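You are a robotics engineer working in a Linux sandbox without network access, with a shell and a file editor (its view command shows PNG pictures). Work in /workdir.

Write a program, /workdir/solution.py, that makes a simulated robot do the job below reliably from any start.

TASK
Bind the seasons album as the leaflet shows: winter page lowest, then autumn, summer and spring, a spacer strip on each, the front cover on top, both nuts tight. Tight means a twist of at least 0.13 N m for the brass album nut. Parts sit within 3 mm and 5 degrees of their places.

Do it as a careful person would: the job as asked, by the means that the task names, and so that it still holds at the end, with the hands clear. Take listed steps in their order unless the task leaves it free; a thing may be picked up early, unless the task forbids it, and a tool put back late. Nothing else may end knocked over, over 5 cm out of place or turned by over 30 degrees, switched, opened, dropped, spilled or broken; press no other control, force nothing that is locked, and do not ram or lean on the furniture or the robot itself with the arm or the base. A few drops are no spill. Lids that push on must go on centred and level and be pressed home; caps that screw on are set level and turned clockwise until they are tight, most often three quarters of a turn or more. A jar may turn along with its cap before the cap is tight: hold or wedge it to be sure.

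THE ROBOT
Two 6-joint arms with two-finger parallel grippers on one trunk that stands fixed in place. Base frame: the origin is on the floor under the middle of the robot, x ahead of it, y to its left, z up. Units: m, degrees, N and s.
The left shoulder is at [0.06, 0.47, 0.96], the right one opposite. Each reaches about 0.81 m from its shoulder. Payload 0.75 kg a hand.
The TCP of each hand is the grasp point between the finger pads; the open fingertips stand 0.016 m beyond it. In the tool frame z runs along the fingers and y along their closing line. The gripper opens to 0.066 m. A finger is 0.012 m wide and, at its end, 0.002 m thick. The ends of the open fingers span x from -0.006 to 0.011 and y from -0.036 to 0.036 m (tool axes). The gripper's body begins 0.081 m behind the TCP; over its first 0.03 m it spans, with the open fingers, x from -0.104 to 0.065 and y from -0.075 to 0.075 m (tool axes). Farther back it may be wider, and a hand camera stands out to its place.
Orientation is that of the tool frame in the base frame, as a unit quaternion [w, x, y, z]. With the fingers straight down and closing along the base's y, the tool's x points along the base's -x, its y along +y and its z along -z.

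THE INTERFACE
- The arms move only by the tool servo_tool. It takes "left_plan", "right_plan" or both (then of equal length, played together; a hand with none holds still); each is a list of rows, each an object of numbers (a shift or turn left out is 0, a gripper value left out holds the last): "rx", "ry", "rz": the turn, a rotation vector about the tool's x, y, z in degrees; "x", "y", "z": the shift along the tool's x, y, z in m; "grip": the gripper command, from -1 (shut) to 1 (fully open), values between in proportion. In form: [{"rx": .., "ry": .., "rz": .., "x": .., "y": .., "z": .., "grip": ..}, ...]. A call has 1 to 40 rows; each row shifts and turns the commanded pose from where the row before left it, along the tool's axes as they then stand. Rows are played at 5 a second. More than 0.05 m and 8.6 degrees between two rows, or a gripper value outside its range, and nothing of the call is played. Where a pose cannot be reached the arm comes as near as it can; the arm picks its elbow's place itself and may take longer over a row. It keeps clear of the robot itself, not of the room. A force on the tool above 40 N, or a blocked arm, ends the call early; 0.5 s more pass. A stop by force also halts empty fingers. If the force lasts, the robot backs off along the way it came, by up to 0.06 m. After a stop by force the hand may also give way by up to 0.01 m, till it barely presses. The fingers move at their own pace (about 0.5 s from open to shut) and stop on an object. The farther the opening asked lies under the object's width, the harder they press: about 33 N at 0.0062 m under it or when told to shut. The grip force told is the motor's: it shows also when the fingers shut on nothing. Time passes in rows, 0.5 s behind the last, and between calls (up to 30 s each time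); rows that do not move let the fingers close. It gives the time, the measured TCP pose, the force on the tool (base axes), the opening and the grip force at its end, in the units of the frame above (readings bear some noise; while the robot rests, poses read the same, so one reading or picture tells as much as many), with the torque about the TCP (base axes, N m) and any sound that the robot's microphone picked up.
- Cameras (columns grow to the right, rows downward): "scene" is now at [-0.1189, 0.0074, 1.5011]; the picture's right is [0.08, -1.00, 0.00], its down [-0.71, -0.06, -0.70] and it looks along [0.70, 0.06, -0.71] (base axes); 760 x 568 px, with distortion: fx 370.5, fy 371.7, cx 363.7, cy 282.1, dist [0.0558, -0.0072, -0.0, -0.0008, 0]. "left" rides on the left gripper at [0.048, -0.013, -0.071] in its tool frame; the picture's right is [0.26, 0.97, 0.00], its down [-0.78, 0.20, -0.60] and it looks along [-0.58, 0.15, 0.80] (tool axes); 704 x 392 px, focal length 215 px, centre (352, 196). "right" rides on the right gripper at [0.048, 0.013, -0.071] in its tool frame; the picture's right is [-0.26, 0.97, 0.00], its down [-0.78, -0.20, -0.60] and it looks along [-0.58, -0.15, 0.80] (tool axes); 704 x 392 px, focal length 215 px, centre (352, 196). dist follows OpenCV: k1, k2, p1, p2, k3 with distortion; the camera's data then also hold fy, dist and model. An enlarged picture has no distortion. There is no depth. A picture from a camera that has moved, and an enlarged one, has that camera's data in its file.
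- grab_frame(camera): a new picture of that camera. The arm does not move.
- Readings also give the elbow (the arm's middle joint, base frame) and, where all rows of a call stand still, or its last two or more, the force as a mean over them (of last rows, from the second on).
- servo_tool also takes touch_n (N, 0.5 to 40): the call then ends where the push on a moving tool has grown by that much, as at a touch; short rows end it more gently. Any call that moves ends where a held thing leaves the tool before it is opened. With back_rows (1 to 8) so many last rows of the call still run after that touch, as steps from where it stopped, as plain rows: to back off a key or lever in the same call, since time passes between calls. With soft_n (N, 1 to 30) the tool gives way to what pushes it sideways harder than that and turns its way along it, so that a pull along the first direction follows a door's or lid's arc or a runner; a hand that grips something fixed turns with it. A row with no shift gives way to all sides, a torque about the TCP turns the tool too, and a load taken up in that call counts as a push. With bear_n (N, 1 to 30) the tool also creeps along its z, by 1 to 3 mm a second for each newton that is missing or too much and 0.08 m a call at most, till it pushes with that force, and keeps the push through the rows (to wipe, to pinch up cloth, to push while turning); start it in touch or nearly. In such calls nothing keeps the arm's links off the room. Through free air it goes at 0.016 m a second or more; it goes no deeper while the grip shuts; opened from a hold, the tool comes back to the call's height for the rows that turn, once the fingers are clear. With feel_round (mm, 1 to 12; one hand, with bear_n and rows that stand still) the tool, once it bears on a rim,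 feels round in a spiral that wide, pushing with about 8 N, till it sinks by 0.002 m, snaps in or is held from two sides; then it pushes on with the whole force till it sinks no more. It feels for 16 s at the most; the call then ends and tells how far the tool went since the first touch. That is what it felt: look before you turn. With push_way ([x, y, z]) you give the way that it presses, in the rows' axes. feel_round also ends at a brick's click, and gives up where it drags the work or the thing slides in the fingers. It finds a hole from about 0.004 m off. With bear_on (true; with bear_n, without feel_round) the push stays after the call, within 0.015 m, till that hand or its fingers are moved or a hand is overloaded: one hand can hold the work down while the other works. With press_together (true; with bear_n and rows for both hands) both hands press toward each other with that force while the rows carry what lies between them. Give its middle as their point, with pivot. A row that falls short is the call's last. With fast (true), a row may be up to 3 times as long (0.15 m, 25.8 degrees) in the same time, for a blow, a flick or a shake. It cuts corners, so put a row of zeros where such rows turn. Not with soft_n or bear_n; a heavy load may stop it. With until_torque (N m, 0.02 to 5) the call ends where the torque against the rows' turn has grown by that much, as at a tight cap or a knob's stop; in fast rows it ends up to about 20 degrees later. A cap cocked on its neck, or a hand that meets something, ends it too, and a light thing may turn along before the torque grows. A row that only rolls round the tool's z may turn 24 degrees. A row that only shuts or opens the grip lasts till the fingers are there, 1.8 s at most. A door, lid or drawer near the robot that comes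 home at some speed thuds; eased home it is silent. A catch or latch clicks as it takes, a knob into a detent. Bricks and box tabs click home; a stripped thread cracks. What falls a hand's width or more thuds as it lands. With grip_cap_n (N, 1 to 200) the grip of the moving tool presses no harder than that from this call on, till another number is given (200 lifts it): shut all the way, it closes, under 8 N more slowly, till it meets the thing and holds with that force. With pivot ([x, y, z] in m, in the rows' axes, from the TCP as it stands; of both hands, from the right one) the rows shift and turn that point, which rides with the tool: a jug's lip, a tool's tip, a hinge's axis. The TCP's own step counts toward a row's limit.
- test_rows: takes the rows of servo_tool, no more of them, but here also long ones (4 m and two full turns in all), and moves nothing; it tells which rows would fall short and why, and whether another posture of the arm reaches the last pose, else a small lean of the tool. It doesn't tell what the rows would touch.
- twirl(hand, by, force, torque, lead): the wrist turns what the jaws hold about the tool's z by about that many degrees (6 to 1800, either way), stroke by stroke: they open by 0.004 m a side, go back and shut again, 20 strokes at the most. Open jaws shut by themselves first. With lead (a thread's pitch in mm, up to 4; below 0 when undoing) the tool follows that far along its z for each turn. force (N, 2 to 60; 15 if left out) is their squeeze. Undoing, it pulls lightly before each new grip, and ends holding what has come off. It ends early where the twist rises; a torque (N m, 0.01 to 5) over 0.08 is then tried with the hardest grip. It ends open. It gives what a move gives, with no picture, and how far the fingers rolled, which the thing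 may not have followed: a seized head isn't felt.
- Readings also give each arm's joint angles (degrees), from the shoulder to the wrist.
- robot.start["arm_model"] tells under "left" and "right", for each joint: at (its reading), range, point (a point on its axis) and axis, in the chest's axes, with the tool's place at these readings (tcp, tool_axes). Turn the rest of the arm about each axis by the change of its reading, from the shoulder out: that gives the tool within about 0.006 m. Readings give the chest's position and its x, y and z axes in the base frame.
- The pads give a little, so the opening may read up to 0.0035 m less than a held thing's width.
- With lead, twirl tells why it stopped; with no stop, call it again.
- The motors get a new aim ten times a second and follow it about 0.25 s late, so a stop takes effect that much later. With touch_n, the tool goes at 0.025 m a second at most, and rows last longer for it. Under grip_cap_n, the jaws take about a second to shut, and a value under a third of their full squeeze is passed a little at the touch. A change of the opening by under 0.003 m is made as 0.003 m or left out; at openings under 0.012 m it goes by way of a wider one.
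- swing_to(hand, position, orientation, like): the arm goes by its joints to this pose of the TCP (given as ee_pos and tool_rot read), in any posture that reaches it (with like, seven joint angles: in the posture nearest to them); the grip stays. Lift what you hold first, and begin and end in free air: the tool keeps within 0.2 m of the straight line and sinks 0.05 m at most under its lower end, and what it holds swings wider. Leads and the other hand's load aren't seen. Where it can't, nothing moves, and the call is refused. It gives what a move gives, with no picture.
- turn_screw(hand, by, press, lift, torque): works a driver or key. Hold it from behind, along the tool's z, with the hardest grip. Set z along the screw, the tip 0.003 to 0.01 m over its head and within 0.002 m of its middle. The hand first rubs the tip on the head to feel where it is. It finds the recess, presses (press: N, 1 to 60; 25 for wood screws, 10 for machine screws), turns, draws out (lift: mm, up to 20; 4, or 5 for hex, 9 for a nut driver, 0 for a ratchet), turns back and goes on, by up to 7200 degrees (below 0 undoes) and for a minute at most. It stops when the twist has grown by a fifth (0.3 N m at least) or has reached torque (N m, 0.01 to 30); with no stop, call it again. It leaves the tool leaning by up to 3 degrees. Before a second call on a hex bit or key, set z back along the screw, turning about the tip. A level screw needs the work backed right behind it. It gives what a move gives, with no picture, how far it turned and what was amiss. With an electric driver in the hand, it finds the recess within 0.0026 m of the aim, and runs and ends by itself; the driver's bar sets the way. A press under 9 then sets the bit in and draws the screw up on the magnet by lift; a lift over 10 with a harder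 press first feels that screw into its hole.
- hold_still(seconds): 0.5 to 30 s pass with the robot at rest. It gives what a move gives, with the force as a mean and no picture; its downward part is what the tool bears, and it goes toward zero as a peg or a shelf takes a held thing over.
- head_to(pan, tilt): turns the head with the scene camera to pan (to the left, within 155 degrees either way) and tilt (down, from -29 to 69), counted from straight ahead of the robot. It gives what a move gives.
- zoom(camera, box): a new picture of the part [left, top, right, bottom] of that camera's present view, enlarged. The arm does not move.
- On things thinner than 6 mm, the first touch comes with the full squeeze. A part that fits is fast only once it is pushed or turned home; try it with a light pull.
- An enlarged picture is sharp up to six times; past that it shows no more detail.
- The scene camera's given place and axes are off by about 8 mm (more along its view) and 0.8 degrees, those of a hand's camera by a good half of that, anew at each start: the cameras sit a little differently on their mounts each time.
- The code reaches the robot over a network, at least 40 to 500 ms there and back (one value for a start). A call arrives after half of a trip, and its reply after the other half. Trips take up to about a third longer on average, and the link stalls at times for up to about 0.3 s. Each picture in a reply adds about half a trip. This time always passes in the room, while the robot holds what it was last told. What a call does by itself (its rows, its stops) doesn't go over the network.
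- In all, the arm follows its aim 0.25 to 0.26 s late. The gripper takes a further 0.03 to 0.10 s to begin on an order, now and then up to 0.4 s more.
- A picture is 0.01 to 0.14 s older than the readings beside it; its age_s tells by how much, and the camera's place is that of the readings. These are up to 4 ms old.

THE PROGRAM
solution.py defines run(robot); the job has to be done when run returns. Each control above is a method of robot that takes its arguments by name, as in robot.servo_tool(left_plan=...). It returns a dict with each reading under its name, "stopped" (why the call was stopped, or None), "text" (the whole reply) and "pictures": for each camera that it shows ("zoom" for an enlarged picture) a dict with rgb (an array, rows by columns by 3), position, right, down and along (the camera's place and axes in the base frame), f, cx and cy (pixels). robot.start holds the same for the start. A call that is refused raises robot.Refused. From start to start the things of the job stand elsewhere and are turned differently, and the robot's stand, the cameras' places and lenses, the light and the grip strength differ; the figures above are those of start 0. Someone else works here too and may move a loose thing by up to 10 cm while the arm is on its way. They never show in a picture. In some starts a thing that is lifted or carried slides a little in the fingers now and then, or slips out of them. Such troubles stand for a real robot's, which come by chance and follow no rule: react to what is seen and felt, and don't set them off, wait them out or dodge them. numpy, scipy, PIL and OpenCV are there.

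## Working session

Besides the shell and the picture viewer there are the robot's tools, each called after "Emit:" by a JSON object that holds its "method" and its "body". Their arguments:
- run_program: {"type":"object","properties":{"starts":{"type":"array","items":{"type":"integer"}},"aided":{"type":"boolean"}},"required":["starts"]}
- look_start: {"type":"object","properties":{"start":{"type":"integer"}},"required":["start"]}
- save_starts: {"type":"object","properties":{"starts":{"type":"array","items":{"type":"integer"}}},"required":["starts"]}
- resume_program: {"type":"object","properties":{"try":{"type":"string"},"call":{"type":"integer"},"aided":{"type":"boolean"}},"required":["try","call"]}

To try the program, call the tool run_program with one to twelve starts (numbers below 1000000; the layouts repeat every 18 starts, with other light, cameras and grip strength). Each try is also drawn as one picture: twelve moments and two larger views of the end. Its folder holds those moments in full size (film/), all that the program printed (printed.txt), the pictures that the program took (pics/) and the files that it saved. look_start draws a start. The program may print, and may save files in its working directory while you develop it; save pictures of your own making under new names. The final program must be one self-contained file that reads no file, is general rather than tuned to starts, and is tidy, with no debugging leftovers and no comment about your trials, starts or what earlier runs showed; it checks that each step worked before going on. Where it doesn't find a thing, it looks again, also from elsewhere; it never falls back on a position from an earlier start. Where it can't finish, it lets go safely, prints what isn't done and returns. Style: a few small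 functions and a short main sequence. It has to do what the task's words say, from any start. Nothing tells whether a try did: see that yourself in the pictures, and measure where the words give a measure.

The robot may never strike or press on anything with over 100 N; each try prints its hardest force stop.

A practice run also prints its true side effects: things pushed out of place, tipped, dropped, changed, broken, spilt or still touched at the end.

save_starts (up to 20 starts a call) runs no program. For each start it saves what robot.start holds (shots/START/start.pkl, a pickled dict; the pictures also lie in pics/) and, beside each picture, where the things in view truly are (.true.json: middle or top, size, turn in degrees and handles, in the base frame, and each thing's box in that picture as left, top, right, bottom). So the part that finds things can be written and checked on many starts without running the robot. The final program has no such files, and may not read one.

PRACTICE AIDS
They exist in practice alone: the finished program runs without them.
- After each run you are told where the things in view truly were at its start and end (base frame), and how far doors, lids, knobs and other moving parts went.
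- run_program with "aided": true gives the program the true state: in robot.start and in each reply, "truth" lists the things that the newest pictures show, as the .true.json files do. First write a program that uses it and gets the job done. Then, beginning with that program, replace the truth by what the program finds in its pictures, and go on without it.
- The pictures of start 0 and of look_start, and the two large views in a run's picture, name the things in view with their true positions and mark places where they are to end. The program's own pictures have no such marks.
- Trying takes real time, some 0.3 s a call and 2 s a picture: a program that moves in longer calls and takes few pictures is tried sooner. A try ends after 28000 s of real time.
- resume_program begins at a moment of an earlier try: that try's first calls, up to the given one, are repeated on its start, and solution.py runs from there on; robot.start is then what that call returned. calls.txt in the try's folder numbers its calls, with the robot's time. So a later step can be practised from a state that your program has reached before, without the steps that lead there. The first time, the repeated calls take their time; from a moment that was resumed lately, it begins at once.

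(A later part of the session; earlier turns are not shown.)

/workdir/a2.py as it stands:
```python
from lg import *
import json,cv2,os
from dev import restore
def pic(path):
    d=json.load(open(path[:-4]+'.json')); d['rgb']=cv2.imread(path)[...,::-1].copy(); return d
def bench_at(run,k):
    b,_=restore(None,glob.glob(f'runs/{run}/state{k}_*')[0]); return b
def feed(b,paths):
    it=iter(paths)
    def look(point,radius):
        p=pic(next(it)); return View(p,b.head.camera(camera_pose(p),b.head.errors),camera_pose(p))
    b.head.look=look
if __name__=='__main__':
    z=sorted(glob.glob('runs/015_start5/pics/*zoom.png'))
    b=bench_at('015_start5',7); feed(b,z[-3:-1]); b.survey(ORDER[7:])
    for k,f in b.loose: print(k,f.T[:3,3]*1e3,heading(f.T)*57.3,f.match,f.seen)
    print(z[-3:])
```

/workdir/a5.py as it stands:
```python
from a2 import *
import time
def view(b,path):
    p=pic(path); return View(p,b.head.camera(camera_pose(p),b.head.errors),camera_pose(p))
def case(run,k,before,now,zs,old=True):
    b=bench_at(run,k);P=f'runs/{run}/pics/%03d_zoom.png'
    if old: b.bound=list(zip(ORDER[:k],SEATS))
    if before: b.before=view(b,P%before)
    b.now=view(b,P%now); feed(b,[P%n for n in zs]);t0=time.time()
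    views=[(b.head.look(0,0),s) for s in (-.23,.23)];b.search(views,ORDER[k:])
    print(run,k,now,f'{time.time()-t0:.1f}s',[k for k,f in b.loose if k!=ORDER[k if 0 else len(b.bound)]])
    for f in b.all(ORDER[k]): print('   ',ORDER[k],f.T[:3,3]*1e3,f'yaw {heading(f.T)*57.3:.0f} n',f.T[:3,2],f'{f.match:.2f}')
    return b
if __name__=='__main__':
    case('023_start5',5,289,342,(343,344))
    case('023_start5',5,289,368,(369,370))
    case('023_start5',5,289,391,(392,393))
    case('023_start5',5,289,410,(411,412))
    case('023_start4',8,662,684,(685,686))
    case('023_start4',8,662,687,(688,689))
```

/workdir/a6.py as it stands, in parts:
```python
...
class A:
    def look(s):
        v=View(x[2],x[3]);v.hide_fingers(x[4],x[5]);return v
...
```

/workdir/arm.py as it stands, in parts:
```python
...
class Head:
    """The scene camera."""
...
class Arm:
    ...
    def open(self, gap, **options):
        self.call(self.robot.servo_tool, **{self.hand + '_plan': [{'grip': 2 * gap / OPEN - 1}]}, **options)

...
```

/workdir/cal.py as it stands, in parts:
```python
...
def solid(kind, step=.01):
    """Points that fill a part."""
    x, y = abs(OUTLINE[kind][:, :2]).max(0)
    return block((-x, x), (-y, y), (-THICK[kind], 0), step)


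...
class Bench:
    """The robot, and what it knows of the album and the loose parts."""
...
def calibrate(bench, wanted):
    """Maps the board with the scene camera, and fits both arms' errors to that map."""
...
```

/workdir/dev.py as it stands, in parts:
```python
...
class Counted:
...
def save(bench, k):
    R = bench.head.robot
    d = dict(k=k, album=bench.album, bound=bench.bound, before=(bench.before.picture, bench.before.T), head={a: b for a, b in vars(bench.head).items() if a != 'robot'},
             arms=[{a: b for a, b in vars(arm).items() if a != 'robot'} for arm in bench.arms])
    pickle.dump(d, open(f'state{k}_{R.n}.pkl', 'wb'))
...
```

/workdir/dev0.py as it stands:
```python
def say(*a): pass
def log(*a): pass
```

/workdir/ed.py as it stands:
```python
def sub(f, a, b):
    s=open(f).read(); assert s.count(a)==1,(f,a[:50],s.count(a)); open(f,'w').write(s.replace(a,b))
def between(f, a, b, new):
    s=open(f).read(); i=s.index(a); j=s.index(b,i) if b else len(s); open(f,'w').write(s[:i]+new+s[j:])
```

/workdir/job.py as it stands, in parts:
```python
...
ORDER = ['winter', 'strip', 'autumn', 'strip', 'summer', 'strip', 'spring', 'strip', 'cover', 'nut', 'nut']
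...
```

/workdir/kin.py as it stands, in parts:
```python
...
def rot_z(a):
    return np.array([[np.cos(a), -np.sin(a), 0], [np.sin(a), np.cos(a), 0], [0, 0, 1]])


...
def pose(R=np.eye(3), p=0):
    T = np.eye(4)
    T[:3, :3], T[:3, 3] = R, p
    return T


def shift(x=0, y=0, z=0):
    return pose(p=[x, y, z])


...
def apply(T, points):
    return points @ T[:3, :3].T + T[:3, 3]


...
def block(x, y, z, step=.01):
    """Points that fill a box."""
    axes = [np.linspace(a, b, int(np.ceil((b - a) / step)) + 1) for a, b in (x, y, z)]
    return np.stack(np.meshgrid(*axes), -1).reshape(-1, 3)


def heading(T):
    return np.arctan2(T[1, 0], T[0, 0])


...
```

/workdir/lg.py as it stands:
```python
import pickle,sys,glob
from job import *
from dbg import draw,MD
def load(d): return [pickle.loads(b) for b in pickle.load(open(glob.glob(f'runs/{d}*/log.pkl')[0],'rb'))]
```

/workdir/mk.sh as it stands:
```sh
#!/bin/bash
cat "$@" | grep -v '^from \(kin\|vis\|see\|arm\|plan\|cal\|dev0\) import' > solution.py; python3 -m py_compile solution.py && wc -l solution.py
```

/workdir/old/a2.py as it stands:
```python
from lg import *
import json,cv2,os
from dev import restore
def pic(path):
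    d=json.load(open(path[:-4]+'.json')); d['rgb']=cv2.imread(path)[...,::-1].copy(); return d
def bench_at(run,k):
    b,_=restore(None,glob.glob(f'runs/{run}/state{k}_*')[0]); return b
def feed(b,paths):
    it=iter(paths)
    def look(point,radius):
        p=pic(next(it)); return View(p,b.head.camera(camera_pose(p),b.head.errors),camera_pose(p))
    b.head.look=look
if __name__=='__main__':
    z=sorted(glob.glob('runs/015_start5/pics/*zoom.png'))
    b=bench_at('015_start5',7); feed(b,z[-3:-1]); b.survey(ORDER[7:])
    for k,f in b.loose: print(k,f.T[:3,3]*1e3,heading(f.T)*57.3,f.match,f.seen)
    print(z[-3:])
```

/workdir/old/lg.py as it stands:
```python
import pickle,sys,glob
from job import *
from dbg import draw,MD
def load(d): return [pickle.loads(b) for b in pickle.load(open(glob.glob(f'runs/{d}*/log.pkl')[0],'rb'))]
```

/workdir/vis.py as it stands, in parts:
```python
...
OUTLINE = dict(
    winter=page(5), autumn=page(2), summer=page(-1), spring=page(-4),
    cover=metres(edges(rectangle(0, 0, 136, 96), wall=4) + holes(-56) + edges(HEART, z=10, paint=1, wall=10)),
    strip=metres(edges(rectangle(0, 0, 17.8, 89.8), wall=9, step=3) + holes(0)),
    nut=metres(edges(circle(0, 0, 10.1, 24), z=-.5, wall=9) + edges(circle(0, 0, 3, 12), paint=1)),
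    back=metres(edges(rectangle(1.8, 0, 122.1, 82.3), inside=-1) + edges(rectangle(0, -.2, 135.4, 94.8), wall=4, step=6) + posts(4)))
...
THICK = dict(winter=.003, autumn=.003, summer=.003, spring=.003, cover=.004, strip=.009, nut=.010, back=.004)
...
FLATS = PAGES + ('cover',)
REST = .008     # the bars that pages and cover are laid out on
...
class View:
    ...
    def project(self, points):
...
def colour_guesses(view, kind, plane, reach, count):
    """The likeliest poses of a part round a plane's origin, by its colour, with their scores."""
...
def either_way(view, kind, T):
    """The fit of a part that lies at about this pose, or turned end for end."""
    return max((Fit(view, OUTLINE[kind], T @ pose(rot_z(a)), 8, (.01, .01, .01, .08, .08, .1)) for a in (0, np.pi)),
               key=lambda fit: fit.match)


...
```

```bash
cd /workdir && for s in 7 9 14; do echo == $s; grep -E "plan (w|a|s|c|n)|DROP|TROUBLE|gap" runs/026_start$s/say.txt | grep -B4 -A2 "left the tool" | cut -c1-170; done; echo; grep -E "plan (w|a|s|c|n)|DROP|TROUBLE" runs/026_start14/say.txt | tail -32 | cut -c1-170; cat a6.py
```

```text
== 7
 233s #141 l gap 0.0167 33.1
 282s #168 l plan autumn 0.058 0.79 True [452.89 220.42 757.04] tilt 0 yaw -90 -90 lean 10 az 75
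 302s #177 l gap 0.0297 33.0
 307s #179 l gap 0.0 25.5
 316s #183 l TROUBLE the left arm was stopped (stopped in row 11 (left hand): the held thing left the tool; the commanded pose is now the measured one)
 316s #186 l plan autumn 0.058 0.77 True [464.1  180.25 757.03] tilt 0 yaw -91 -90 lean 10 az 60
 337s #195 l gap 0.0306 32.7
== 9
 324s #175 l gap 0.017 21.2
 392s #214 l plan autumn 0.058 0.76 True [505.94 271.26 758.34] tilt 0 yaw -90 -90 lean 10 az 75
 414s #224 l gap 0.0298 21.8
 417s #226 l gap 0.0 17.0
 425s #230 l TROUBLE the left arm was stopped (stopped in row 7 (left hand): the held thing left the tool; the commanded pose is now the measured one)
 425s #233 l plan autumn 0.058 0.74 True [504.29 268.62 758.33] tilt 0 yaw -90 -90 lean 10 az 75
 442s #241 l gap 0.0298 22.2
--
 915s #501 l TROUBLE of a test drop
 915s #504 l plan cover 0.062 0.80 True [505.74 102.46 808.76] tilt 8 yaw -90 -90 lean 20 az 90
 934s #513 l gap 0.037 22.3
 936s #515 l gap 0.0 17.1
 946s #519 l TROUBLE the left arm was stopped (stopped in row 4 (left hand): the held thing left the tool; the commanded pose is now the measured one)
 946s #522 r plan nut 0.042 0.73 False [ 405.36 -189.31  757.32] tilt 0 yaw 180 -120 lean 10 az 180
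 974s #533 r gap 0.021 22.2
== 14
 824s #389 l TROUBLE of a test drop
 824s #392 l plan summer 0.058 0.73 True [574.84 341.15 768.39] tilt 0 yaw -93 -90 lean 20 az 60
 842s #400 l gap 0.0304 33.1
 845s #402 l gap 0.0 24.6
 853s #406 l TROUBLE the left arm was stopped (stopped in row 8 (left hand): the held thing left the tool; the commanded pose is now the measured one)
 853s #409 l plan summer 0.058 0.75 True [577.38 330.17 766.31] tilt 0 yaw -90 -90 lean 20 az 60
 871s #417 l gap 0.0304 33.2

 185s #120 r plan strip 0.042 0.81 False [ 554.83 -147.06  756.69] tilt 0 yaw -90 -60 lean 20 az 90
 252s #139 r plan strip 0.042 0.84 False [ 538.19 -190.99  756.67] tilt 0 yaw 92 120 lean 20 az -90
 304s #151 r DROP strip 11 21 [150.89 -73.15  39.5 ] [([0.484, -0.049, 0.764], 108.0, 0)]
 314s #156 l TROUBLE of a test drop
 393s #205 r plan strip 0.042 0.84 False [483.11 -50.76 767.72] tilt 0 yaw 108 150 lean 28 az -90
 459s #224 l plan strip 0.042 0.73 True [416.21  98.32 756.67] tilt 0 yaw -30 90 lean 10 az -90
 545s #254 l plan autumn 0.058 0.76 True [556.85 267.83 758.69] tilt 0 yaw -90 -90 lean 20 az 60
 699s #339 l plan strip 0.042 0.63 True [413.12  38.92 756.68] tilt 0 yaw -61 -90 lean 10 az 90
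 790s #372 l plan summer 0.058 0.73 True [557.38 433.08 758.69] tilt 0 yaw -90 -90 lean 20 az 60
 815s #384 l DROP summer 10 25 [-247.68   26.78   78.78] [([0.583, 0.347, 0.763], -92.0, 0)]
 824s #389 l TROUBLE of a test drop
 824s #392 l plan summer 0.058 0.73 True [574.84 341.15 768.39] tilt 0 yaw -93 -90 lean 20 az 60
 853s #406 l TROUBLE the left arm was stopped (stopped in row 8 (left hand): the held thing left the tool; the commanded pose is now the measured one)
 853s #409 l plan summer 0.058 0.75 True [577.38 330.17 766.31] tilt 0 yaw -90 -90 lean 20 az 60
 913s #441 r plan strip 0.042 0.75 False [555.36 -37.01 756.69] tilt 0 yaw 90 180 lean 35 az -90
 980s #460 r plan strip 0.042 0.79 False [555.07 -92.   756.69] tilt 0 yaw 90 120 lean 20 az -90
1116s #526 r plan strip 0.042 0.65 False [ 591.02 -155.51  795.23] tilt 33 yaw -48 -60 lean 50 az 90
1163s #533 l TROUBLE the strip is not where it should be
1235s #582 r plan strip 0.027 0.67 False [ 592.23 -154.93  793.84] tilt 33 yaw -47 -60 lean 46 az 90
1282s #589 l TROUBLE the strip is not where it should be
1354s #638 l plan strip 0.042 0.62 True [554.54 185.13 782.24] tilt 62 yaw 92 90 lean -28 az 90
1414s #650 l TROUBLE the fingers missed the strip
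1482s #699 r plan strip 0.042 0.70 False [ 588.19 -157.56  797.  ] tilt 33 yaw -50 -60 lean 46 az 90
1528s #706 l TROUBLE the strip is not where it should be
1599s #755 l TROUBLE no hand can bring the strip to the posts
1700s #804 r plan strip 0.042 0.67 False [ 580.54 -165.91  801.54] tilt 34 yaw -106 -90 lean 46 az 90
1745s #811 l TROUBLE the strip is not where it should be
1818s #860 l TROUBLE no hand can bring the strip to the posts
1923s #909 l TROUBLE no hand can bring the strip to the posts
2025s #958 r plan strip 0.042 0.67 False [ 591.37 -154.19  795.07] tilt 33 yaw -48 -90 lean 50 az 90
2072s #965 l TROUBLE the strip is not where it should be
2147s #1014 l TROUBLE no hand can bring the strip to the posts
from a5 import *
case('023_start5',5,289,410,(411,412))
b=case('023_start4',8,662,684,(685,686));f=b.all('cover')[0]
L=[x for x in load('023_start4') if x[0]=='sight' and x[1]=='cover']
class A:
    def look(s):
        v=View(x[2],x[3]);v.hide_fingers(x[4],x[5]);return v
    tip=gap=0
import job;job.MD=MD;job.say=lambda arm,*a:print(*a);job.log=lambda *a:0
for x in L[1:3]:
    g=sighted(A(),'cover',f.T);print(untwist(inv(f.T)@fuse([f,g]))*MD)
arm,grip,place,last,seen,gap=easiest(b,'cover',b.album@SEATS[8]);print(arm.hand,last,np.degrees(np.arctan2(-grip[2, 0], -grip[2, 2])),(seen.T@grip)[:3,2])
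```

```bash
cd /workdir && cat q3.py; for s in 0 1 5 7 8 11 14 15 17; do ls runs/026_start$s/pics | grep png | tail -4 | tr '\n' ' '; echo; done; grep -l "left the tool" runs/*/printed.txt runs/*/say.txt runs/*/calls.txt 2>/dev/null
```

```text
import cv2,sys,numpy as np
ims=[cv2.imread(f) for f in sys.argv[2:]];w=int(sys.argv[1]);h=max(i.shape[0]*w//i.shape[1] for i in ims)
ims=[cv2.resize(i,(w,i.shape[0]*w//i.shape[1]),interpolation=cv2.INTER_AREA) for i in ims];ims=[np.pad(i,((0,h-i.shape[0]),(0,0),(0,0))) for i in ims]
n=max(1,1500//w);ims+=[ims[0]*0]*(-len(ims)%n if len(ims)>n else 0)
cv2.imwrite('v/a.png',np.vstack([np.hstack(ims[k:k+n]) for k in range(0,len(ims),n)]))
129_zoom.png 131_zoom.png 132_zoom.png 133_zoom.png 
508_zoom.png 509_zoom.png 510_zoom.png 511_zoom.png 
288_zoom.png 289_zoom.png 290_zoom.png 291_zoom.png 
390_zoom.png 391_zoom.png 395_left.png 400_zoom.png 
991_zoom.png 992_zoom.png 993_zoom.png 996_left.png 
421_zoom.png 422_zoom.png 423_zoom.png 424_zoom.png 
987_left.png 990_left.png 993_left.png 996_left.png 
461_zoom.png 463_zoom.png 464_zoom.png 465_zoom.png 
464_zoom.png 465_zoom.png 466_zoom.png 467_zoom.png 
runs/015_start10/printed.txt
runs/023_start0/printed.txt
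runs/023_start10/printed.txt
runs/023_start4/printed.txt
runs/023_start7/printed.txt
runs/025_start10/printed.txt
runs/026_start14/printed.txt
runs/026_start7/printed.txt
runs/026_start9/printed.txt
runs/015_start10/say.txt
runs/023_start0/say.txt
runs/023_start10/say.txt
runs/023_start4/say.txt
runs/023_start7/say.txt
runs/025_start10/say.txt
runs/026_start14/say.txt
runs/026_start7/say.txt
runs/026_start9/say.txt
```

```bash
cd /workdir && cat a5.py; ls runs/026_start14/*.pkl; sed -n 455,462p runs/026_start14/calls.txt | cut -c1-150; ls runs/026_start14/pics | grep zoom.png | tr '\n' ' '
```

```text
from a2 import *
import time
def view(b,path):
    p=pic(path); return View(p,b.head.camera(camera_pose(p),b.head.errors),camera_pose(p))
def case(run,k,before,now,zs,old=True):
    b=bench_at(run,k);P=f'runs/{run}/pics/%03d_zoom.png'
    if old: b.bound=list(zip(ORDER[:k],SEATS))
    if before: b.before=view(b,P%before)
    b.now=view(b,P%now); feed(b,[P%n for n in zs]);t0=time.time()
    views=[(b.head.look(0,0),s) for s in (-.23,.23)];b.search(views,ORDER[k:])
    print(run,k,now,f'{time.time()-t0:.1f}s',[k for k,f in b.loose if k!=ORDER[k if 0 else len(b.bound)]])
    for f in b.all(ORDER[k]): print('   ',ORDER[k],f.T[:3,3]*1e3,f'yaw {heading(f.T)*57.3:.0f} n',f.T[:3,2],f'{f.match:.2f}')
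    return b
if __name__=='__main__':
    case('023_start5',5,289,342,(343,344))
    case('023_start5',5,289,368,(369,370))
    case('023_start5',5,289,391,(392,393))
    case('023_start5',5,289,410,(411,412))
    case('023_start4',8,662,684,(685,686))
    case('023_start4',8,662,687,(688,689))
runs/026_start14/log.pkl
runs/026_start14/state0_52.pkl
runs/026_start14/state1_118.pkl
runs/026_start14/state2_252.pkl
runs/026_start14/state3_291.pkl
runs/026_start14/state4_370.pkl
runs/026_start14/state5_439.pkl
455 972.1 s servo_tool
456 979.0 s servo_tool
457 979.9 s swing_to
458 980.0 s zoom
459 980.4 s zoom
460 980.6 s zoom
461 1007.0 s servo_tool
462 1012.3 s servo_tool
003_zoom.png 004_zoom.png 005_zoom.png 007_zoom.png 062_zoom.png 064_zoom.png 079_zoom.png 087_zoom.png 088_zoom.png 089_zoom.png 1028_zoom.png 1029_zoom.png 1030_zoom.png 1078_zoom.png 143_zoom.png 145_zoom.png 146_zoom.png 166_zoom.png 167_zoom.png 168_zoom.png 182_zoom.png 188_zoom.png 189_zoom.png 190_zoom.png 258_zoom.png 259_zoom.png 260_zoom.png 291_zoom.png 292_zoom.png 293_zoom.png 332_zoom.png 333_zoom.png 334_zoom.png 415_zoom.png 416_zoom.png 417_zoom.png 430_zoom.png 436_zoom.png 437_zoom.png 438_zoom.png 453_zoom.png 454_zoom.png 456_zoom.png 487_zoom.png 488_zoom.png 489_zoom.png 507_zoom.png 508_zoom.png 509_zoom.png 528_zoom.png 529_zoom.png 530_zoom.png 586_zoom.png 587_zoom.png 588_zoom.png 644_zoom.png 645_zoom.png 646_zoom.png 707_zoom.png 708_zoom.png 709_zoom.png 764_zoom.png 765_zoom.png 766_zoom.png 814_zoom.png 815_zoom.png 816_zoom.png 871_zoom.png 872_zoom.png 873_zoom.png 921_zoom.png 922_zoom.png 923_zoom.png 971_zoom.png 972_zoom.png 973_zoom.png 
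```

```bash
cd /workdir && cat a2.py | head -50; P=runs/026_start14/pics; python3 q3.py 750 $P/508_zoom.png $P/509_zoom.png $P/145_zoom.png $P/146_zoom.png
```

```text
from lg import *
import json,cv2,os
from dev import restore
def pic(path):
    d=json.load(open(path[:-4]+'.json')); d['rgb']=cv2.imread(path)[...,::-1].copy(); return d
def bench_at(run,k):
    b,_=restore(None,glob.glob(f'runs/{run}/state{k}_*')[0]); return b
def feed(b,paths):
    it=iter(paths)
    def look(point,radius):
        p=pic(next(it)); return View(p,b.head.camera(camera_pose(p),b.head.errors),camera_pose(p))
    b.head.look=look
if __name__=='__main__':
    z=sorted(glob.glob('runs/015_start5/pics/*zoom.png'))
    b=bench_at('015_start5',7); feed(b,z[-3:-1]); b.survey(ORDER[7:])
    for k,f in b.loose: print(k,f.T[:3,3]*1e3,heading(f.T)*57.3,f.match,f.seen)
    print(z[-3:])
```

View /workdir/v/a.png

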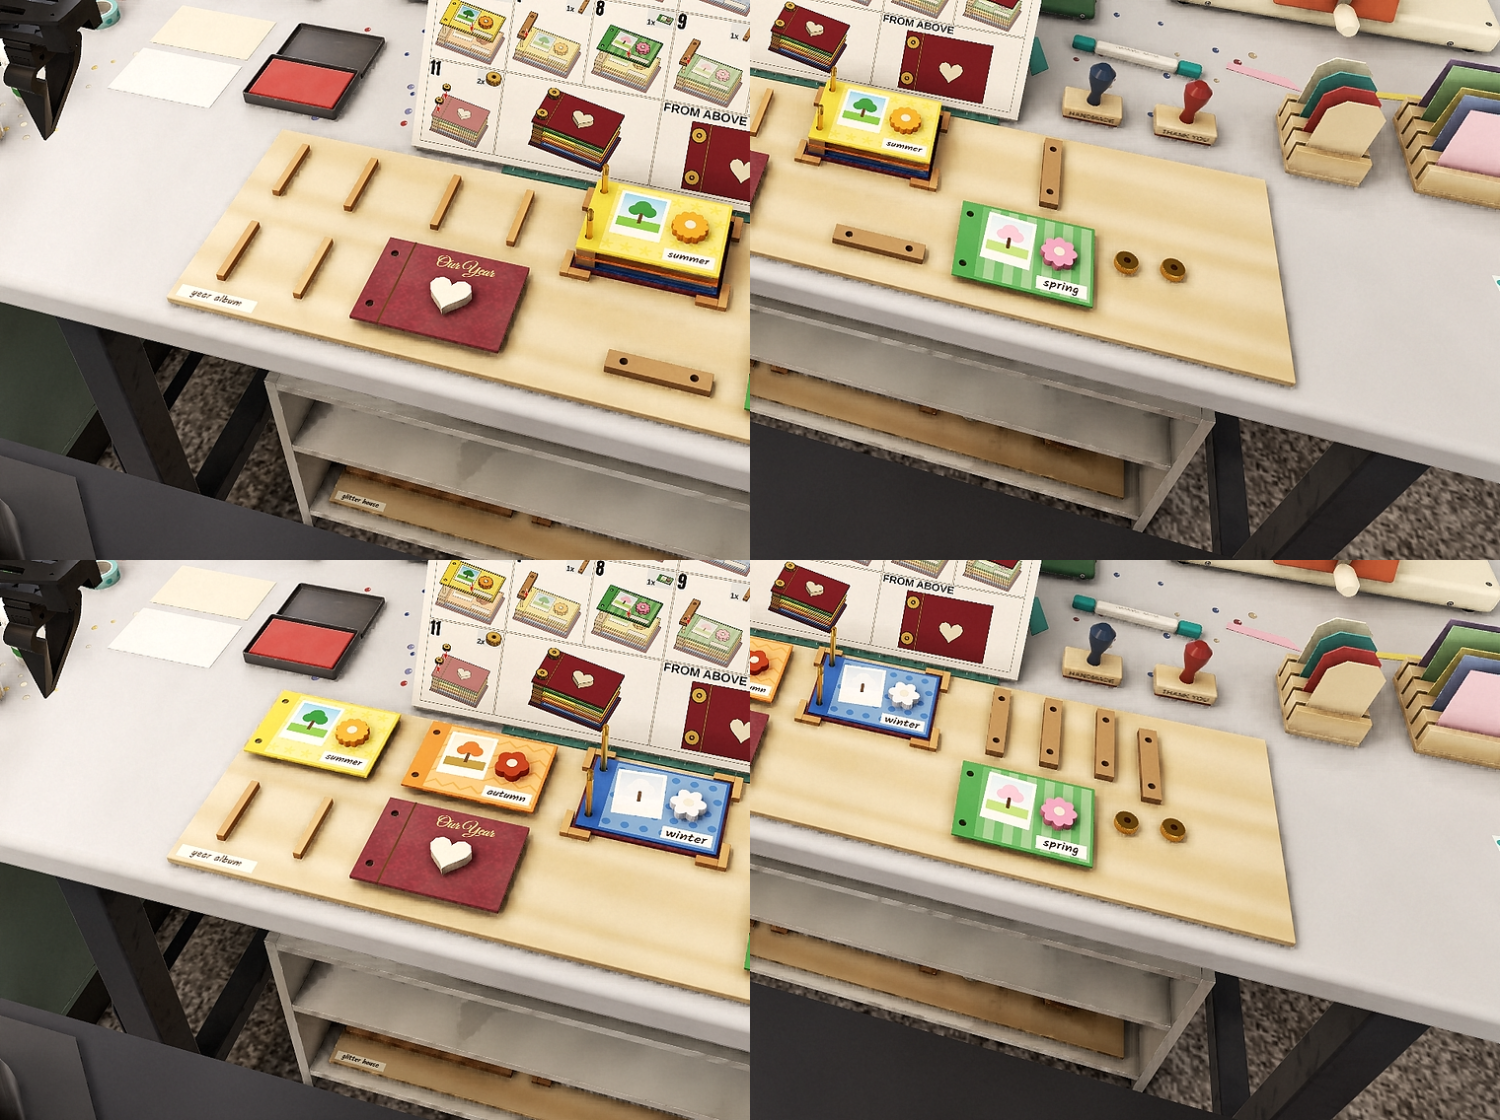

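```bash
cd /workdir && cat > a7.py <<'E'
from a5 import *
np.set_printoptions(precision=2,suppress=True,linewidth=200)
run='026_start14';b=bench_at(run,5);P=f'runs/{run}/pics/%03d_zoom.png'
for n,side in ((508,-.23),(509,.23),(145,-.23),(146,.23)):
    v=view(b,P%n);near=apply(b.album, np.array([side, -.06, .005]))
    print(n)
    for score,T in colour_guesses(v,'strip',pose(p=near),.25,7):
        f=either_way(v,'strip',T)
        face=(solid('strip')*[.5,.4,0])[None]
        c=np.median(cv2.remap(v.balanced,v.project(apply(f.T,face)).astype('f4'),None,cv2.INTER_LINEAR)[0],0)
        print('  ',f'{score:.2f} {f.match:.2f} {score*f.match:.2f}',f.T[:3,3]*1e3,f'{heading(f.T)*57.3:.0f}',c)
case('026_start14',5,436,507,(508,509))
E
OMP_NUM_THREADS=1 python3 a7.py
```

```text
508
   0.54 0.09 0.05 [248.51 120.18 759.89] 7 [45.66  5.34 24.06]
   0.50 0.17 0.08 [245.35 138.12 762.21] -177 [44.92  5.65 24.2 ]
   0.50 0.13 0.07 [249.23  96.7  761.68] 8 [47.49  4.36 23.14]
   0.45 0.27 0.12 [232.9  152.96 788.24] 179 [43.01  5.81 23.77]
   0.44 0.26 0.11 [254.49 200.49 739.91] 0 [43.33  5.52 22.98]
   0.40 0.13 0.05 [255.64  75.72 756.97] -171 [45.28  3.97 21.22]
   0.36 0.30 0.11 [249.71 216.07 748.87] 179 [45.39  4.83 22.8 ]
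509
   0.47 0.23 0.11 [242.86  98.12 763.85] 1 [51.33  4.23 24.16]
   0.45 0.25 0.11 [249.36  -2.12 749.85] 179 [48.28  4.76 21.87]
   0.43 0.25 0.11 [247.3   31.3  753.99] 180 [51.87  4.62 23.31]
   0.43 0.79 0.34 [555.62 -92.23 756.06] 90 [62.31  5.93 31.09]
   0.42 0.24 0.10 [245.27 -23.85 757.59] -1 [46.65  4.81 21.93]
   0.41 0.27 0.11 [243.83 -45.31 761.09] 179 [44.43  4.61 21.36]
   0.40 0.24 0.10 [237.09  78.58 776.87] -180 [51.41  4.12 24.02]
145
   0.54 0.14 0.08 [248.93 121.11 757.97] 6 [45.76  5.52 23.92]
   0.49 0.17 0.09 [243.21 138.07 766.7 ] 4 [44.61  5.85 23.84]
   0.49 0.13 0.06 [249.1   93.95 763.38] 8 [46.7   4.45 22.19]
   0.44 0.28 0.12 [231.69 153.28 790.72] -180 [41.66  5.97 23.33]
   0.43 0.27 0.12 [251.01 197.7  746.85] -179 [43.09  5.79 22.66]
   0.35 0.28 0.10 [249.78 212.91 749.27] 1 [44.46  5.33 22.34]
   0.32 0.22 0.07 [248.76 237.54 760.56] -9 [40.03  5.37 21.62]
146
   0.47 0.26 0.12 [247.75  97.11 753.6 ] -180 [51.34  3.92 24.92]
   0.45 0.26 0.12 [246.04  -1.77 756.52] 179 [48.14  4.43 22.57]
   0.43 0.25 0.11 [245.15  31.58 758.91] -0 [51.33  4.01 23.99]
   0.43 0.76 0.33 [556.25 -37.27 755.55] 90 [63.79  4.99 31.73]
   0.43 0.25 0.11 [244.71 -23.01 758.71] 179 [46.96  4.47 22.52]
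   0.42 0.81 0.34 [ 555.73 -147.32  755.69] -90 [62.89  5.5  31.49]
   0.42 0.25 0.10 [245.43 -40.97 757.28] -1 [44.65  4.29 22.09]
026_start14 5 507 25.6s ['cover', 'spring', 'nut', 'nut']
    strip [555.07 -92.   756.69] yaw 90 n [-0. -0.  1.] 0.79
```

Emit:
{"method": "save_starts", "body": {"starts": [100,101,102,103,104,105,106,107,108,109,110,111,112,113,114,115,116,117,118,119]}}

```text
shots/100: start.pkl, pics/000_scene.true.json, pics/000_right.true.json, pics/000_left.true.json
shots/101: start.pkl, pics/000_scene.true.json, pics/000_right.true.json, pics/000_left.true.json
shots/102: start.pkl, pics/000_scene.true.json, pics/000_right.true.json, pics/000_left.true.json
shots/103: start.pkl, pics/000_scene.true.json, pics/000_right.true.json, pics/000_left.true.json
shots/104: start.pkl, pics/000_scene.true.json, pics/000_right.true.json, pics/000_left.true.json
shots/105: start.pkl, pics/000_scene.true.json, pics/000_right.true.json, pics/000_left.true.json
shots/106: start.pkl, pics/000_scene.true.json, pics/000_right.true.json, pics/000_left.true.json
shots/107: start.pkl, pics/000_scene.true.json, pics/000_right.true.json, pics/000_left.true.json
shots/108: start.pkl, pics/000_scene.true.json, pics/000_right.true.json, pics/000_left.true.json
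shots/109: start.pkl, pics/000_scene.true.json, pics/000_right.true.json, pics/000_left.true.json
shots/110: start.pkl, pics/000_scene.true.json, pics/000_right.true.json, pics/000_left.true.json
shots/111: start.pkl, pics/000_scene.true.json, pics/000_right.true.json, pics/000_left.true.json
shots/112: start.pkl, pics/000_scene.true.json, pics/000_right.true.json, pics/000_left.true.json
shots/113: start.pkl, pics/000_scene.true.json, pics/000_right.true.json, pics/000_left.true.json
shots/114: start.pkl, pics/000_scene.true.json, pics/000_right.true.json, pics/000_left.true.json
shots/115: start.pkl, pics/000_scene.true.json, pics/000_right.true.json, pics/000_left.true.json
shots/116: start.pkl, pics/000_scene.true.json, pics/000_right.true.json, pics/000_left.true.json
shots/117: start.pkl, pics/000_scene.true.json, pics/000_right.true.json, pics/000_left.true.json
shots/118: start.pkl, pics/000_scene.true.json, pics/000_right.true.json, pics/000_left.true.json
shots/119: start.pkl, pics/000_scene.true.json, pics/000_right.true.json, pics/000_left.true.json
```

Emit:
{"method": "save_starts", "body": {"starts": [120,121,122,123,124,125,126,127,128,129,130,131,132,133,134,135,136,137,138,139]}}

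```text
shots/120: start.pkl, pics/000_scene.true.json, pics/000_right.true.json, pics/000_left.true.json
shots/121: start.pkl, pics/000_scene.true.json, pics/000_right.true.json, pics/000_left.true.json
shots/122: start.pkl, pics/000_scene.true.json, pics/000_right.true.json, pics/000_left.true.json
shots/123: start.pkl, pics/000_scene.true.json, pics/000_right.true.json, pics/000_left.true.json
shots/124: start.pkl, pics/000_scene.true.json, pics/000_right.true.json, pics/000_left.true.json
shots/125: start.pkl, pics/000_scene.true.json, pics/000_right.true.json, pics/000_left.true.json
shots/126: start.pkl, pics/000_scene.true.json, pics/000_right.true.json, pics/000_left.true.json
shots/127: start.pkl, pics/000_scene.true.json, pics/000_right.true.json, pics/000_left.true.json
shots/128: start.pkl, pics/000_scene.true.json, pics/000_right.true.json, pics/000_left.true.json
shots/129: start.pkl, pics/000_scene.true.json, pics/000_right.true.json, pics/000_left.true.json
shots/130: start.pkl, pics/000_scene.true.json, pics/000_right.true.json, pics/000_left.true.json
shots/131: start.pkl, pics/000_scene.true.json, pics/000_right.true.json, pics/000_left.true.json
shots/132: start.pkl, pics/000_scene.true.json, pics/000_right.true.json, pics/000_left.true.json
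shots/133: start.pkl, pics/000_scene.true.json, pics/000_right.true.json, pics/000_left.true.json
shots/134: start.pkl, pics/000_scene.true.json, pics/000_right.true.json, pics/000_left.true.json
shots/135: start.pkl, pics/000_scene.true.json, pics/000_right.true.json, pics/000_left.true.json
shots/136: start.pkl, pics/000_scene.true.json, pics/000_right.true.json, pics/000_left.true.json
shots/137: start.pkl, pics/000_scene.true.json, pics/000_right.true.json, pics/000_left.true.json
shots/138: start.pkl, pics/000_scene.true.json, pics/000_right.true.json, pics/000_left.true.json
shots/139: start.pkl, pics/000_scene.true.json, pics/000_right.true.json, pics/000_left.true.json
```

Emit:
{"method": "save_starts", "body": {"starts": [140,141,142,143,144,145,146,147,148,149,150,151,152,153,154,155,156,157,158,159]}}

```text
shots/140: start.pkl, pics/000_scene.true.json, pics/000_right.true.json, pics/000_left.true.json
shots/141: start.pkl, pics/000_scene.true.json, pics/000_right.true.json, pics/000_left.true.json
shots/142: start.pkl, pics/000_scene.true.json, pics/000_right.true.json, pics/000_left.true.json
shots/143: start.pkl, pics/000_scene.true.json, pics/000_right.true.json, pics/000_left.true.json
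shots/144: start.pkl, pics/000_scene.true.json, pics/000_right.true.json, pics/000_left.true.json
shots/145: start.pkl, pics/000_scene.true.json, pics/000_right.true.json, pics/000_left.true.json
shots/146: start.pkl, pics/000_scene.true.json, pics/000_right.true.json, pics/000_left.true.json
shots/147: start.pkl, pics/000_scene.true.json, pics/000_right.true.json, pics/000_left.true.json
shots/148: start.pkl, pics/000_scene.true.json, pics/000_right.true.json, pics/000_left.true.json
shots/149: start.pkl, pics/000_scene.true.json, pics/000_right.true.json, pics/000_left.true.json
shots/150: start.pkl, pics/000_scene.true.json, pics/000_right.true.json, pics/000_left.true.json
shots/151: start.pkl, pics/000_scene.true.json, pics/000_right.true.json, pics/000_left.true.json
shots/152: start.pkl, pics/000_scene.true.json, pics/000_right.true.json, pics/000_left.true.json
shots/153: start.pkl, pics/000_scene.true.json, pics/000_right.true.json, pics/000_left.true.json
shots/154: start.pkl, pics/000_scene.true.json, pics/000_right.true.json, pics/000_left.true.json
shots/155: start.pkl, pics/000_scene.true.json, pics/000_right.true.json, pics/000_left.true.json
shots/156: start.pkl, pics/000_scene.true.json, pics/000_right.true.json, pics/000_left.true.json
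shots/157: start.pkl, pics/000_scene.true.json, pics/000_right.true.json, pics/000_left.true.json
shots/158: start.pkl, pics/000_scene.true.json, pics/000_right.true.json, pics/000_left.true.json
shots/159: start.pkl, pics/000_scene.true.json, pics/000_right.true.json, pics/000_left.true.json
```

```bash
cd /workdir && cat runs/026_start14/pics/508_zoom.json; echo; cat runs/026_start14/pics/000_scene.json; echo; nproc; free -g | head -2; python3 q3.py 375 $(for s in 100 101 102 103 104 105 106 107 108 109 110 111 112 113 114 115; do echo shots/$s/pics/000_scene.png; done)
```

```text
{"position": [-0.1182, 0.0251, 1.5082], "right": [0.2717, -0.9624, 0.0], "down": [-0.6296, -0.1777, -0.7563], "along": [0.7279, 0.2055, -0.6542], "f": 1096.7, "cx": 543.9, "cy": 101.7, "age_s": 0.035}
{"position": [-0.1181, 0.0251, 1.5082], "right": [0.2713, -0.9625, 0.0], "down": [-0.6296, -0.1775, -0.7563], "along": [0.728, 0.2052, -0.6542], "f": 394.6, "cx": 363.7, "cy": 282.1, "fy": 395.8, "dist": [0.0558, -0.0072, -0.0, -0.0008, 0], "model": "radial", "age_s": 0.05}
2
               total        used        free      shared  buff/cache   available
Mem:               3           0           3           0           0           3
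```

View /workdir/v/a.png

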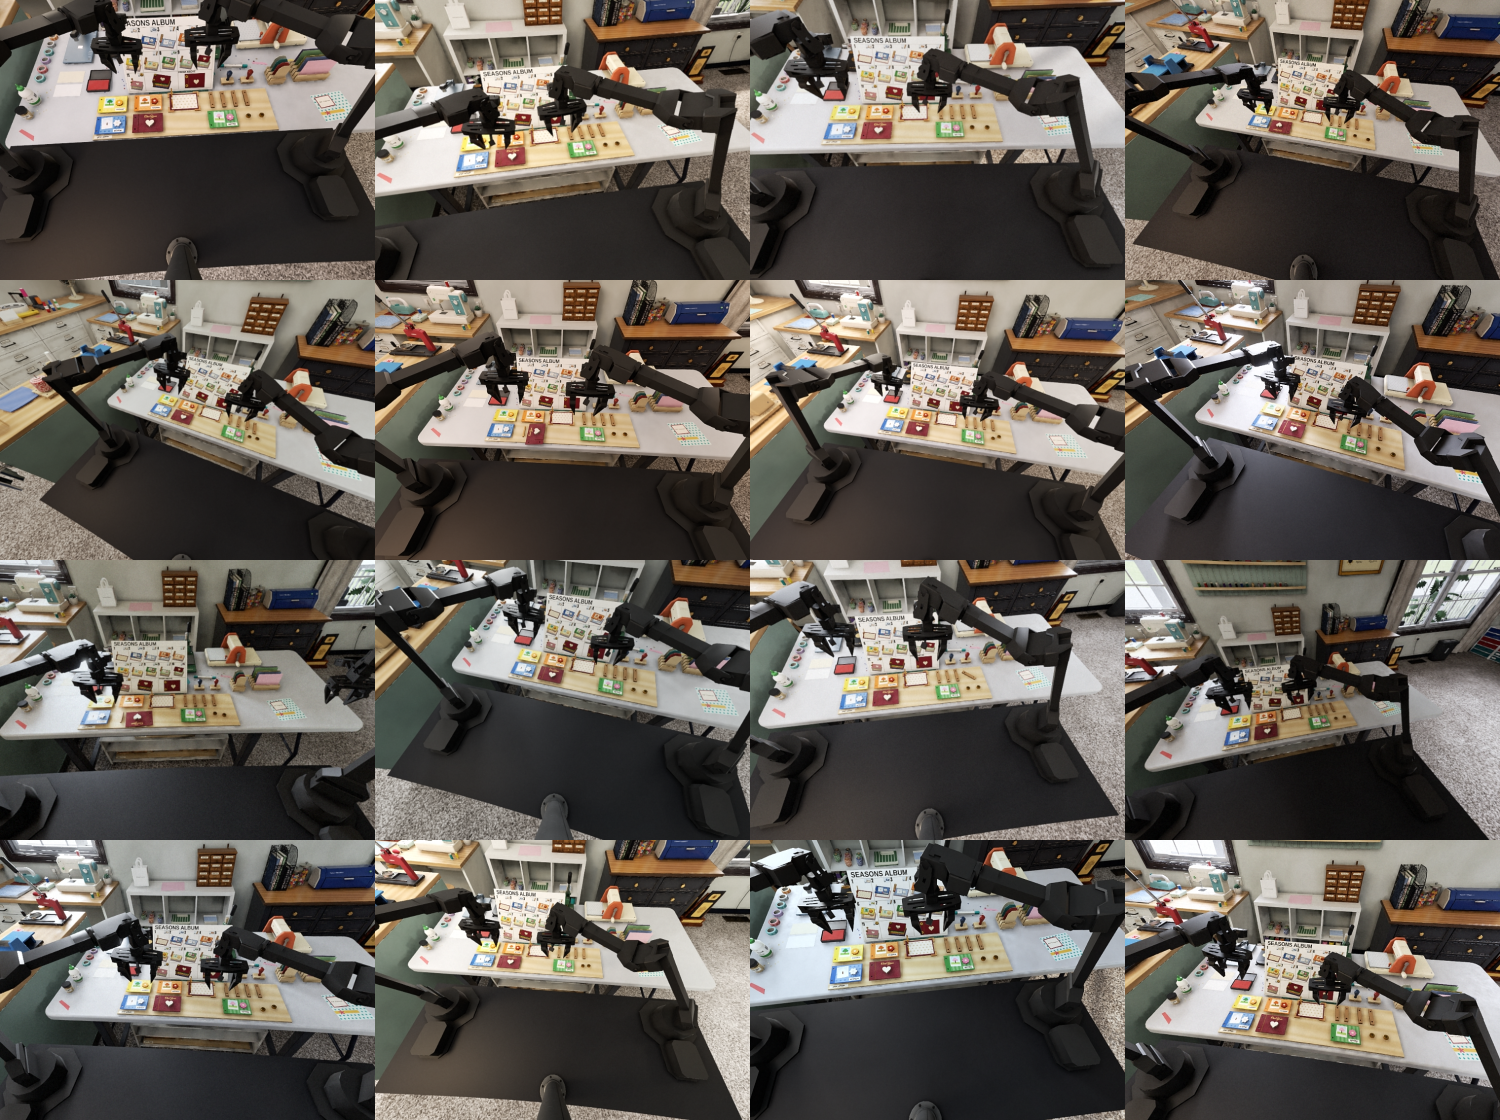

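```bash
cd /workdir && cat > c1.py <<'E'
import os;os.environ['OMP_NUM_THREADS']='1'
import pickle,json,glob,sys
from cal import *
np.set_printoptions(precision=0,suppress=True,linewidth=200)
K={'winter page':'winter','autumn page':'autumn','summer page':'summer','spring page':'spring','album front cover':'cover','spacer strip':'strip','brass album nut':'nut'}
class R:
    def __init__(s,n): s.start=pickle.load(open(f'shots/{n}/start.pkl','rb'))
    def zoom(s,camera,box):
        p=s.start['pictures']['scene'];k=760/(box[2]-box[0])
        f=p['f']*k;cx=(p['cx']-box[0])*k;cy=(p['cy']-box[1])*k
        M=np.array([[p['f'],0,p['cx']-.5],[0,p['fy'],p['cy']-.5],[0,0,1]]);N=np.array([[f,0,cx-.5],[0,f,cy-.5],[0,0,1]])
        m=cv2.initUndistortRectifyMap(M,np.array(p['dist']),None,N,(760,568),cv2.CV_32FC1)
        q={a:p[a] for a in ('position','right','down','along')};q.update(f=f,cx=cx,cy=cy,rgb=cv2.remap(p['rgb'],*m,cv2.INTER_CUBIC))
        return dict(pictures=dict(zoom=q))
def truth(n): return json.load(open(glob.glob(f'shots/{n}/pics/*scene*.true.json')[0]))['things']
if __name__=='__main__':
  rows=[]
  for n in [*range(18),*range(100,160)]:
    r=R(n);h=Head(r);tr=truth(n)
    c=[t for t in tr if t['name']=='album board'][0]['centre']
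    v=h.look(np.array([c[0],c[1]-.23,.753]),.3)
    white=np.percentile(v.rgb.reshape(-1,3),95,0)*255
    # board colour: median over the board's right half
    g=block((c[0]-.09,c[0]+.09),(c[1]-.38,c[1]-.05),(.749,.749),.004)[None]
    px=cv2.remap(v.balanced,v.project(g).astype('f4'),None,cv2.INTER_LINEAR)[0]
    board=np.median(px,0)
    cols=[]
    for t in tr:
        if t['name']=='spacer strip':
            T=pose(rot_z(np.radians(t['yaw'])),[*t['centre'][:2],.758]);face=(solid('strip')*[.4,.4,0])[None]
            best=min((np.median(cv2.remap(v.balanced,v.project(apply(shift(0,dy,0)@T,face)).astype('f4'),None,cv2.INTER_LINEAR)[0],0) for dy in np.arange(-.02,.021,.002)),key=lambda c:-c[1])
            cols.append(best)
    s=np.median(cols,0);p=r.start['pictures']['scene']
    rows.append([n,*white,*board,*s,p['f']])
  rows=np.array(rows);np.save('c1.npy',rows)
  print(rows[np.argsort(rows[:,7])][[*range(8),*range(-12,0)]]);print(np.percentile(rows,[0,5,50,95,100],0))
E
python3 c1.py
```

```text
Traceback (most recent call last):
  File "/workdir/c1.py", line 20, in <module>
    c=[t for t in tr if t['name']=='album board'][0]['centre']
      ~~~~~~~~~~~~~~~~~~~~~~~~~~~~~~~~~~~~~~~~~~~^^^
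IndexError: list index out of range
```

```bash
cd /workdir && python3 - <<'E'
from ed import *
sub('c1.py',"""    c=[t for t in tr if t['name']=='album board'][0]['centre']""","""    c=[t for t in tr if t['name']=='album board']
    if not c: print(n,'no board');continue
    c=c[0]['centre']""")
E
python3 c1.py
```

```text
149 no board
[[153. 221. 203. 176.  63.   1.  17.  44.   9.  22. 334.]
 [111. 169. 149. 134.  69.  -3.  24.  47.   6.  27. 279.]
 [122. 228. 210. 192.  71.  -1.  19.  48.   6.  22. 286.]
 [108. 192. 183. 173.  69.   0.  27.  49.   9.  28. 363.]
 [ 11. 200. 187. 184.  69.  -1.  25.  50.   7.  27. 321.]
 [155. 184. 175. 162.  69.  -1.  22.  50.   8.  25. 294.]
 [107. 211. 195. 189.  69.  -1.  25.  51.  10.  28. 337.]
 [ 12. 190. 182. 179.  71.  -0.  24.  51.  10.  27. 335.]
 [147. 204. 200. 198.  79.  -3.  20.  61.   4.  30. 319.]
 [129. 210. 199. 187.  78.  -3.  17.  61.   6.  29. 392.]
 [102. 222. 209. 194.  77.  -2.  18.  61.   7.  29. 384.]
 [106. 235. 218. 202.  77.  -2.  17.  61.   6.  28. 295.]
 [ 14. 243. 224. 207.  77.  -3.  19.  61.   5.  30. 395.]
 [154. 208. 202. 191.  78.  -2.  18.  61.   6.  29. 346.]
 [113. 235. 219. 201.  78.  -3.  17.  61.   4.  27. 288.]
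 [ 13. 223. 205. 197.  79.  -5.  23.  62.   5.  31. 313.]
 [143. 228. 213. 198.  78.  -4.  21.  62.   5.  29. 296.]
 [125. 226. 216. 207.  79.  -3.  17.  62.   5.  28. 296.]
 [159. 233. 230. 224.  81.  -4.  20.  65.   4.  33. 372.]
 [138. 232. 217. 206.  81.  -4.  21.  67.   3.  35. 312.]]
[[  0. 169. 149. 134.  63.  -5.  17.  44.   3.  22. 278.]
 [  4. 189. 178. 168.  69.  -4.  17.  50.   5.  26. 280.]
 [120. 220. 205. 196.  76.  -3.  22.  57.   7.  29. 321.]
 [155. 243. 228. 218.  79.  -0.  25.  62.  10.  32. 392.]
 [159. 255. 241. 225.  81.   1.  28.  67.  10.  35. 395.]]
```

```bash
cd /workdir && cat > c2.py <<'E'
from c1 import *
np.set_printoptions(precision=1,suppress=True,linewidth=200)
S={}
for n in [*range(18),*range(100,160)]:
    r=R(n);h=Head(r);tr=truth(n)
    c=[t for t in tr if t['name']=='album board']
    if not c: continue
    c=c[0]['centre'];album=pose(rot_z(-np.pi/2),[c[0]+.06,c[1],.753])
    for side in (-.23,.23):
        v=h.look(apply(album,np.array([side,-.06,0])),.3)
        g=apply(album,block((side-.17,side+.17),(-.17,.05),(-.004,-.004),.005))[None]
        px=cv2.remap(v.rgb,v.project(g).astype('f4'),None,cv2.INTER_LINEAR)[0]
        S.setdefault(('rgb',side),[]).append(np.percentile(px,60,0)/np.percentile(v.rgb.reshape(-1,3),95,0)*.86*255)
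        bal={'old':v.balanced,'new':cv2.cvtColor(np.clip(v.rgb/np.percentile(px,60,0).astype('f4')*np.array([.80,.74,.58],'f4'),0,1),cv2.COLOR_RGB2Lab)}
        for t in tr:
            k=K.get(t['name'],'back' if t['name']=='album back cover' else None)
            if not k: continue
            T=pose(rot_z(np.radians(t['yaw'])),[*t['centre'][:2],.749+THICK[k]+REST*(k in FLATS)])
            if abs((inv(album)@T)[0,3]-side)>.24: continue
            best=max(colour_guesses(v,k,pose(p=T[:3,3]),.025,1),key=lambda g:g[0])
            if best[0]<.12: continue
            rim=OUTLINE[k] if k=='back' else OUTLINE[k][OUTLINE[k][:,10]>0];rim=rim[rim[:,9]==0]
            p=apply(best[1],rim[:,:3]+.0035*rim[:,6:9])[None]
            for m,im in bal.items():
                S.setdefault((k,m),[]).append([*np.median(cv2.remap(im,v.project(p).astype('f4'),None,cv2.INTER_LINEAR)[0],0),best[0]*100])
for k in sorted(S):
    a=np.array(S[k]);print(k,len(a),'med',np.median(a,0),'2%',np.percentile(a,2,0),'98%',np.percentile(a,98,0),'sd',a.std(0))
E
time python3 c2.py
```

```text
('autumn', 'new') 77 med [73.3  8.2 39.8 47.4] 2% [68.   4.  33.8 28. ] 98% [78.3 14.2 44.9 60.8] sd [2.7 2.2 2.6 9.2]
('autumn', 'old') 77 med [68.   9.4 36.7 47.4] 2% [59.2  6.  27.8 28. ] 98% [74.9 13.3 40.7 60.8] sd [3.6 2.1 3.1 9.2]
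('back', 'new') 85 med [32.1 15.  14.1 16.3] 2% [21.3 10.5  9.3 12.3] 98% [41.8 21.5 17.9 36.9] sd [5.5 2.6 2.2 6.4]
('back', 'old') 85 med [31.8 14.4 12.5 16.3] 2% [20.2  9.5  7.4 12.3] 98% [42.4 21.7 16.7 36.9] sd [6.  2.6 2.6 6.4]
('cover', 'new') 77 med [32.8 26.1 14.2 69. ] 2% [28.  20.7 10.8 45.4] 98% [38.6 31.  18.4 87.2] sd [ 2.8  2.9  2.  11.3]
('cover', 'old') 77 med [30.8 25.4 12.7 69. ] 2% [25.1 20.1  9.3 45.4] 98% [37.2 30.6 16.4 87.2] sd [ 3.4  3.   2.  11.3]
('nut', 'new') 154 med [26.4  8.5 30.4 65.8] 2% [18.5  6.1 24.9 27.5] 98% [37.  11.3 35.9 76.7] sd [ 5.   1.3  2.8 10.5]
('nut', 'old') 154 med [26.3  7.6 30.1 65.8] 2% [18.6  5.  24.9 27.5] 98% [37.5 10.2 36.5 76.7] sd [ 5.2  1.3  2.8 10.5]
('rgb', -0.23) 77 med [192.1 175.5 142.5] 2% [169.4 151.  117.3] 98% [205.7 189.8 161.2] sd [ 8.3  9.1 10.2]
('rgb', 0.23) 77 med [202.7 193.4 153.7] 2% [189.9 176.2 133.6] 98% [210.  204.1 170.1] sd [5.8 7.7 9.6]
('spring', 'new') 77 med [ 62.9 -27.   26.5  60.4] 2% [ 58.1 -30.2  23.9  35.2] 98% [ 68.1 -22.   28.9  73.1] sd [2.6 2.3 1.3 9. ]
('spring', 'old') 77 med [ 63.7 -28.4  25.4  60.4] 2% [ 55.9 -31.5  21.8  35.2] 98% [ 69.7 -22.2  29.5  73.1] sd [3.8 2.4 1.9 9. ]
('strip', 'new') 308 med [54.5  8.1 28.2 54.7] 2% [44.8  3.6 23.1 24.4] 98% [61.5 10.  31.9 68.9] sd [ 4.   1.4  2.2 11.2]
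('strip', 'old') 308 med [55.   6.4 27.  54.7] 2% [44.6  2.  20.6 24.4] 98% [63.1  9.2 31.4 68.9] sd [ 4.7  1.7  2.3 11.2]
('summer', 'new') 75 med [ 89.4 -10.7  41.6  47.5] 2% [ 84.2 -16.6  29.2  18.3] 98% [97.9 -7.2 50.1 67.8] sd [ 3.5  2.4  5.4 13.8]
('summer', 'old') 75 med [84.7 -9.  38.1 47.5] 2% [ 82.  -10.9  26.3  18.3] 98% [87.4 -4.3 46.7 67.8] sd [ 1.4  1.6  5.5 13.8]
('winter', 'new') 72 med [ 63.8  -1.6 -22.3  29.8] 2% [ 51.5  -5.2 -33.3  14. ] 98% [74.6  1.2 -5.2 48.6] sd [5.6 1.6 7.7 9.2]
('winter', 'old') 72 med [ 59.5   0.1 -24.1  29.8] 2% [ 49.8  -2.  -31.2  14. ] 98% [ 70.    2.4 -10.2  48.6] sd [5.  1.1 5.8 9.2]
real	0m39.762s
user	0m40.836s
sys	0m0.353s
```

```bash
cd /workdir && cat > probe.py <<'E'
def run(robot):
    robot = Counted(robot)
    bench = Bench(robot)
    try:
        calibrate(bench, ORDER)
        save(bench, 0)
        print(len(bench.loose), 'loose')
    except Trouble as trouble:
        print(trouble)
E
./mk.sh kin.py dev.py vis.py arm.py cal.py plan.py job.py probe.py
```

```text
1245 solution.py
```

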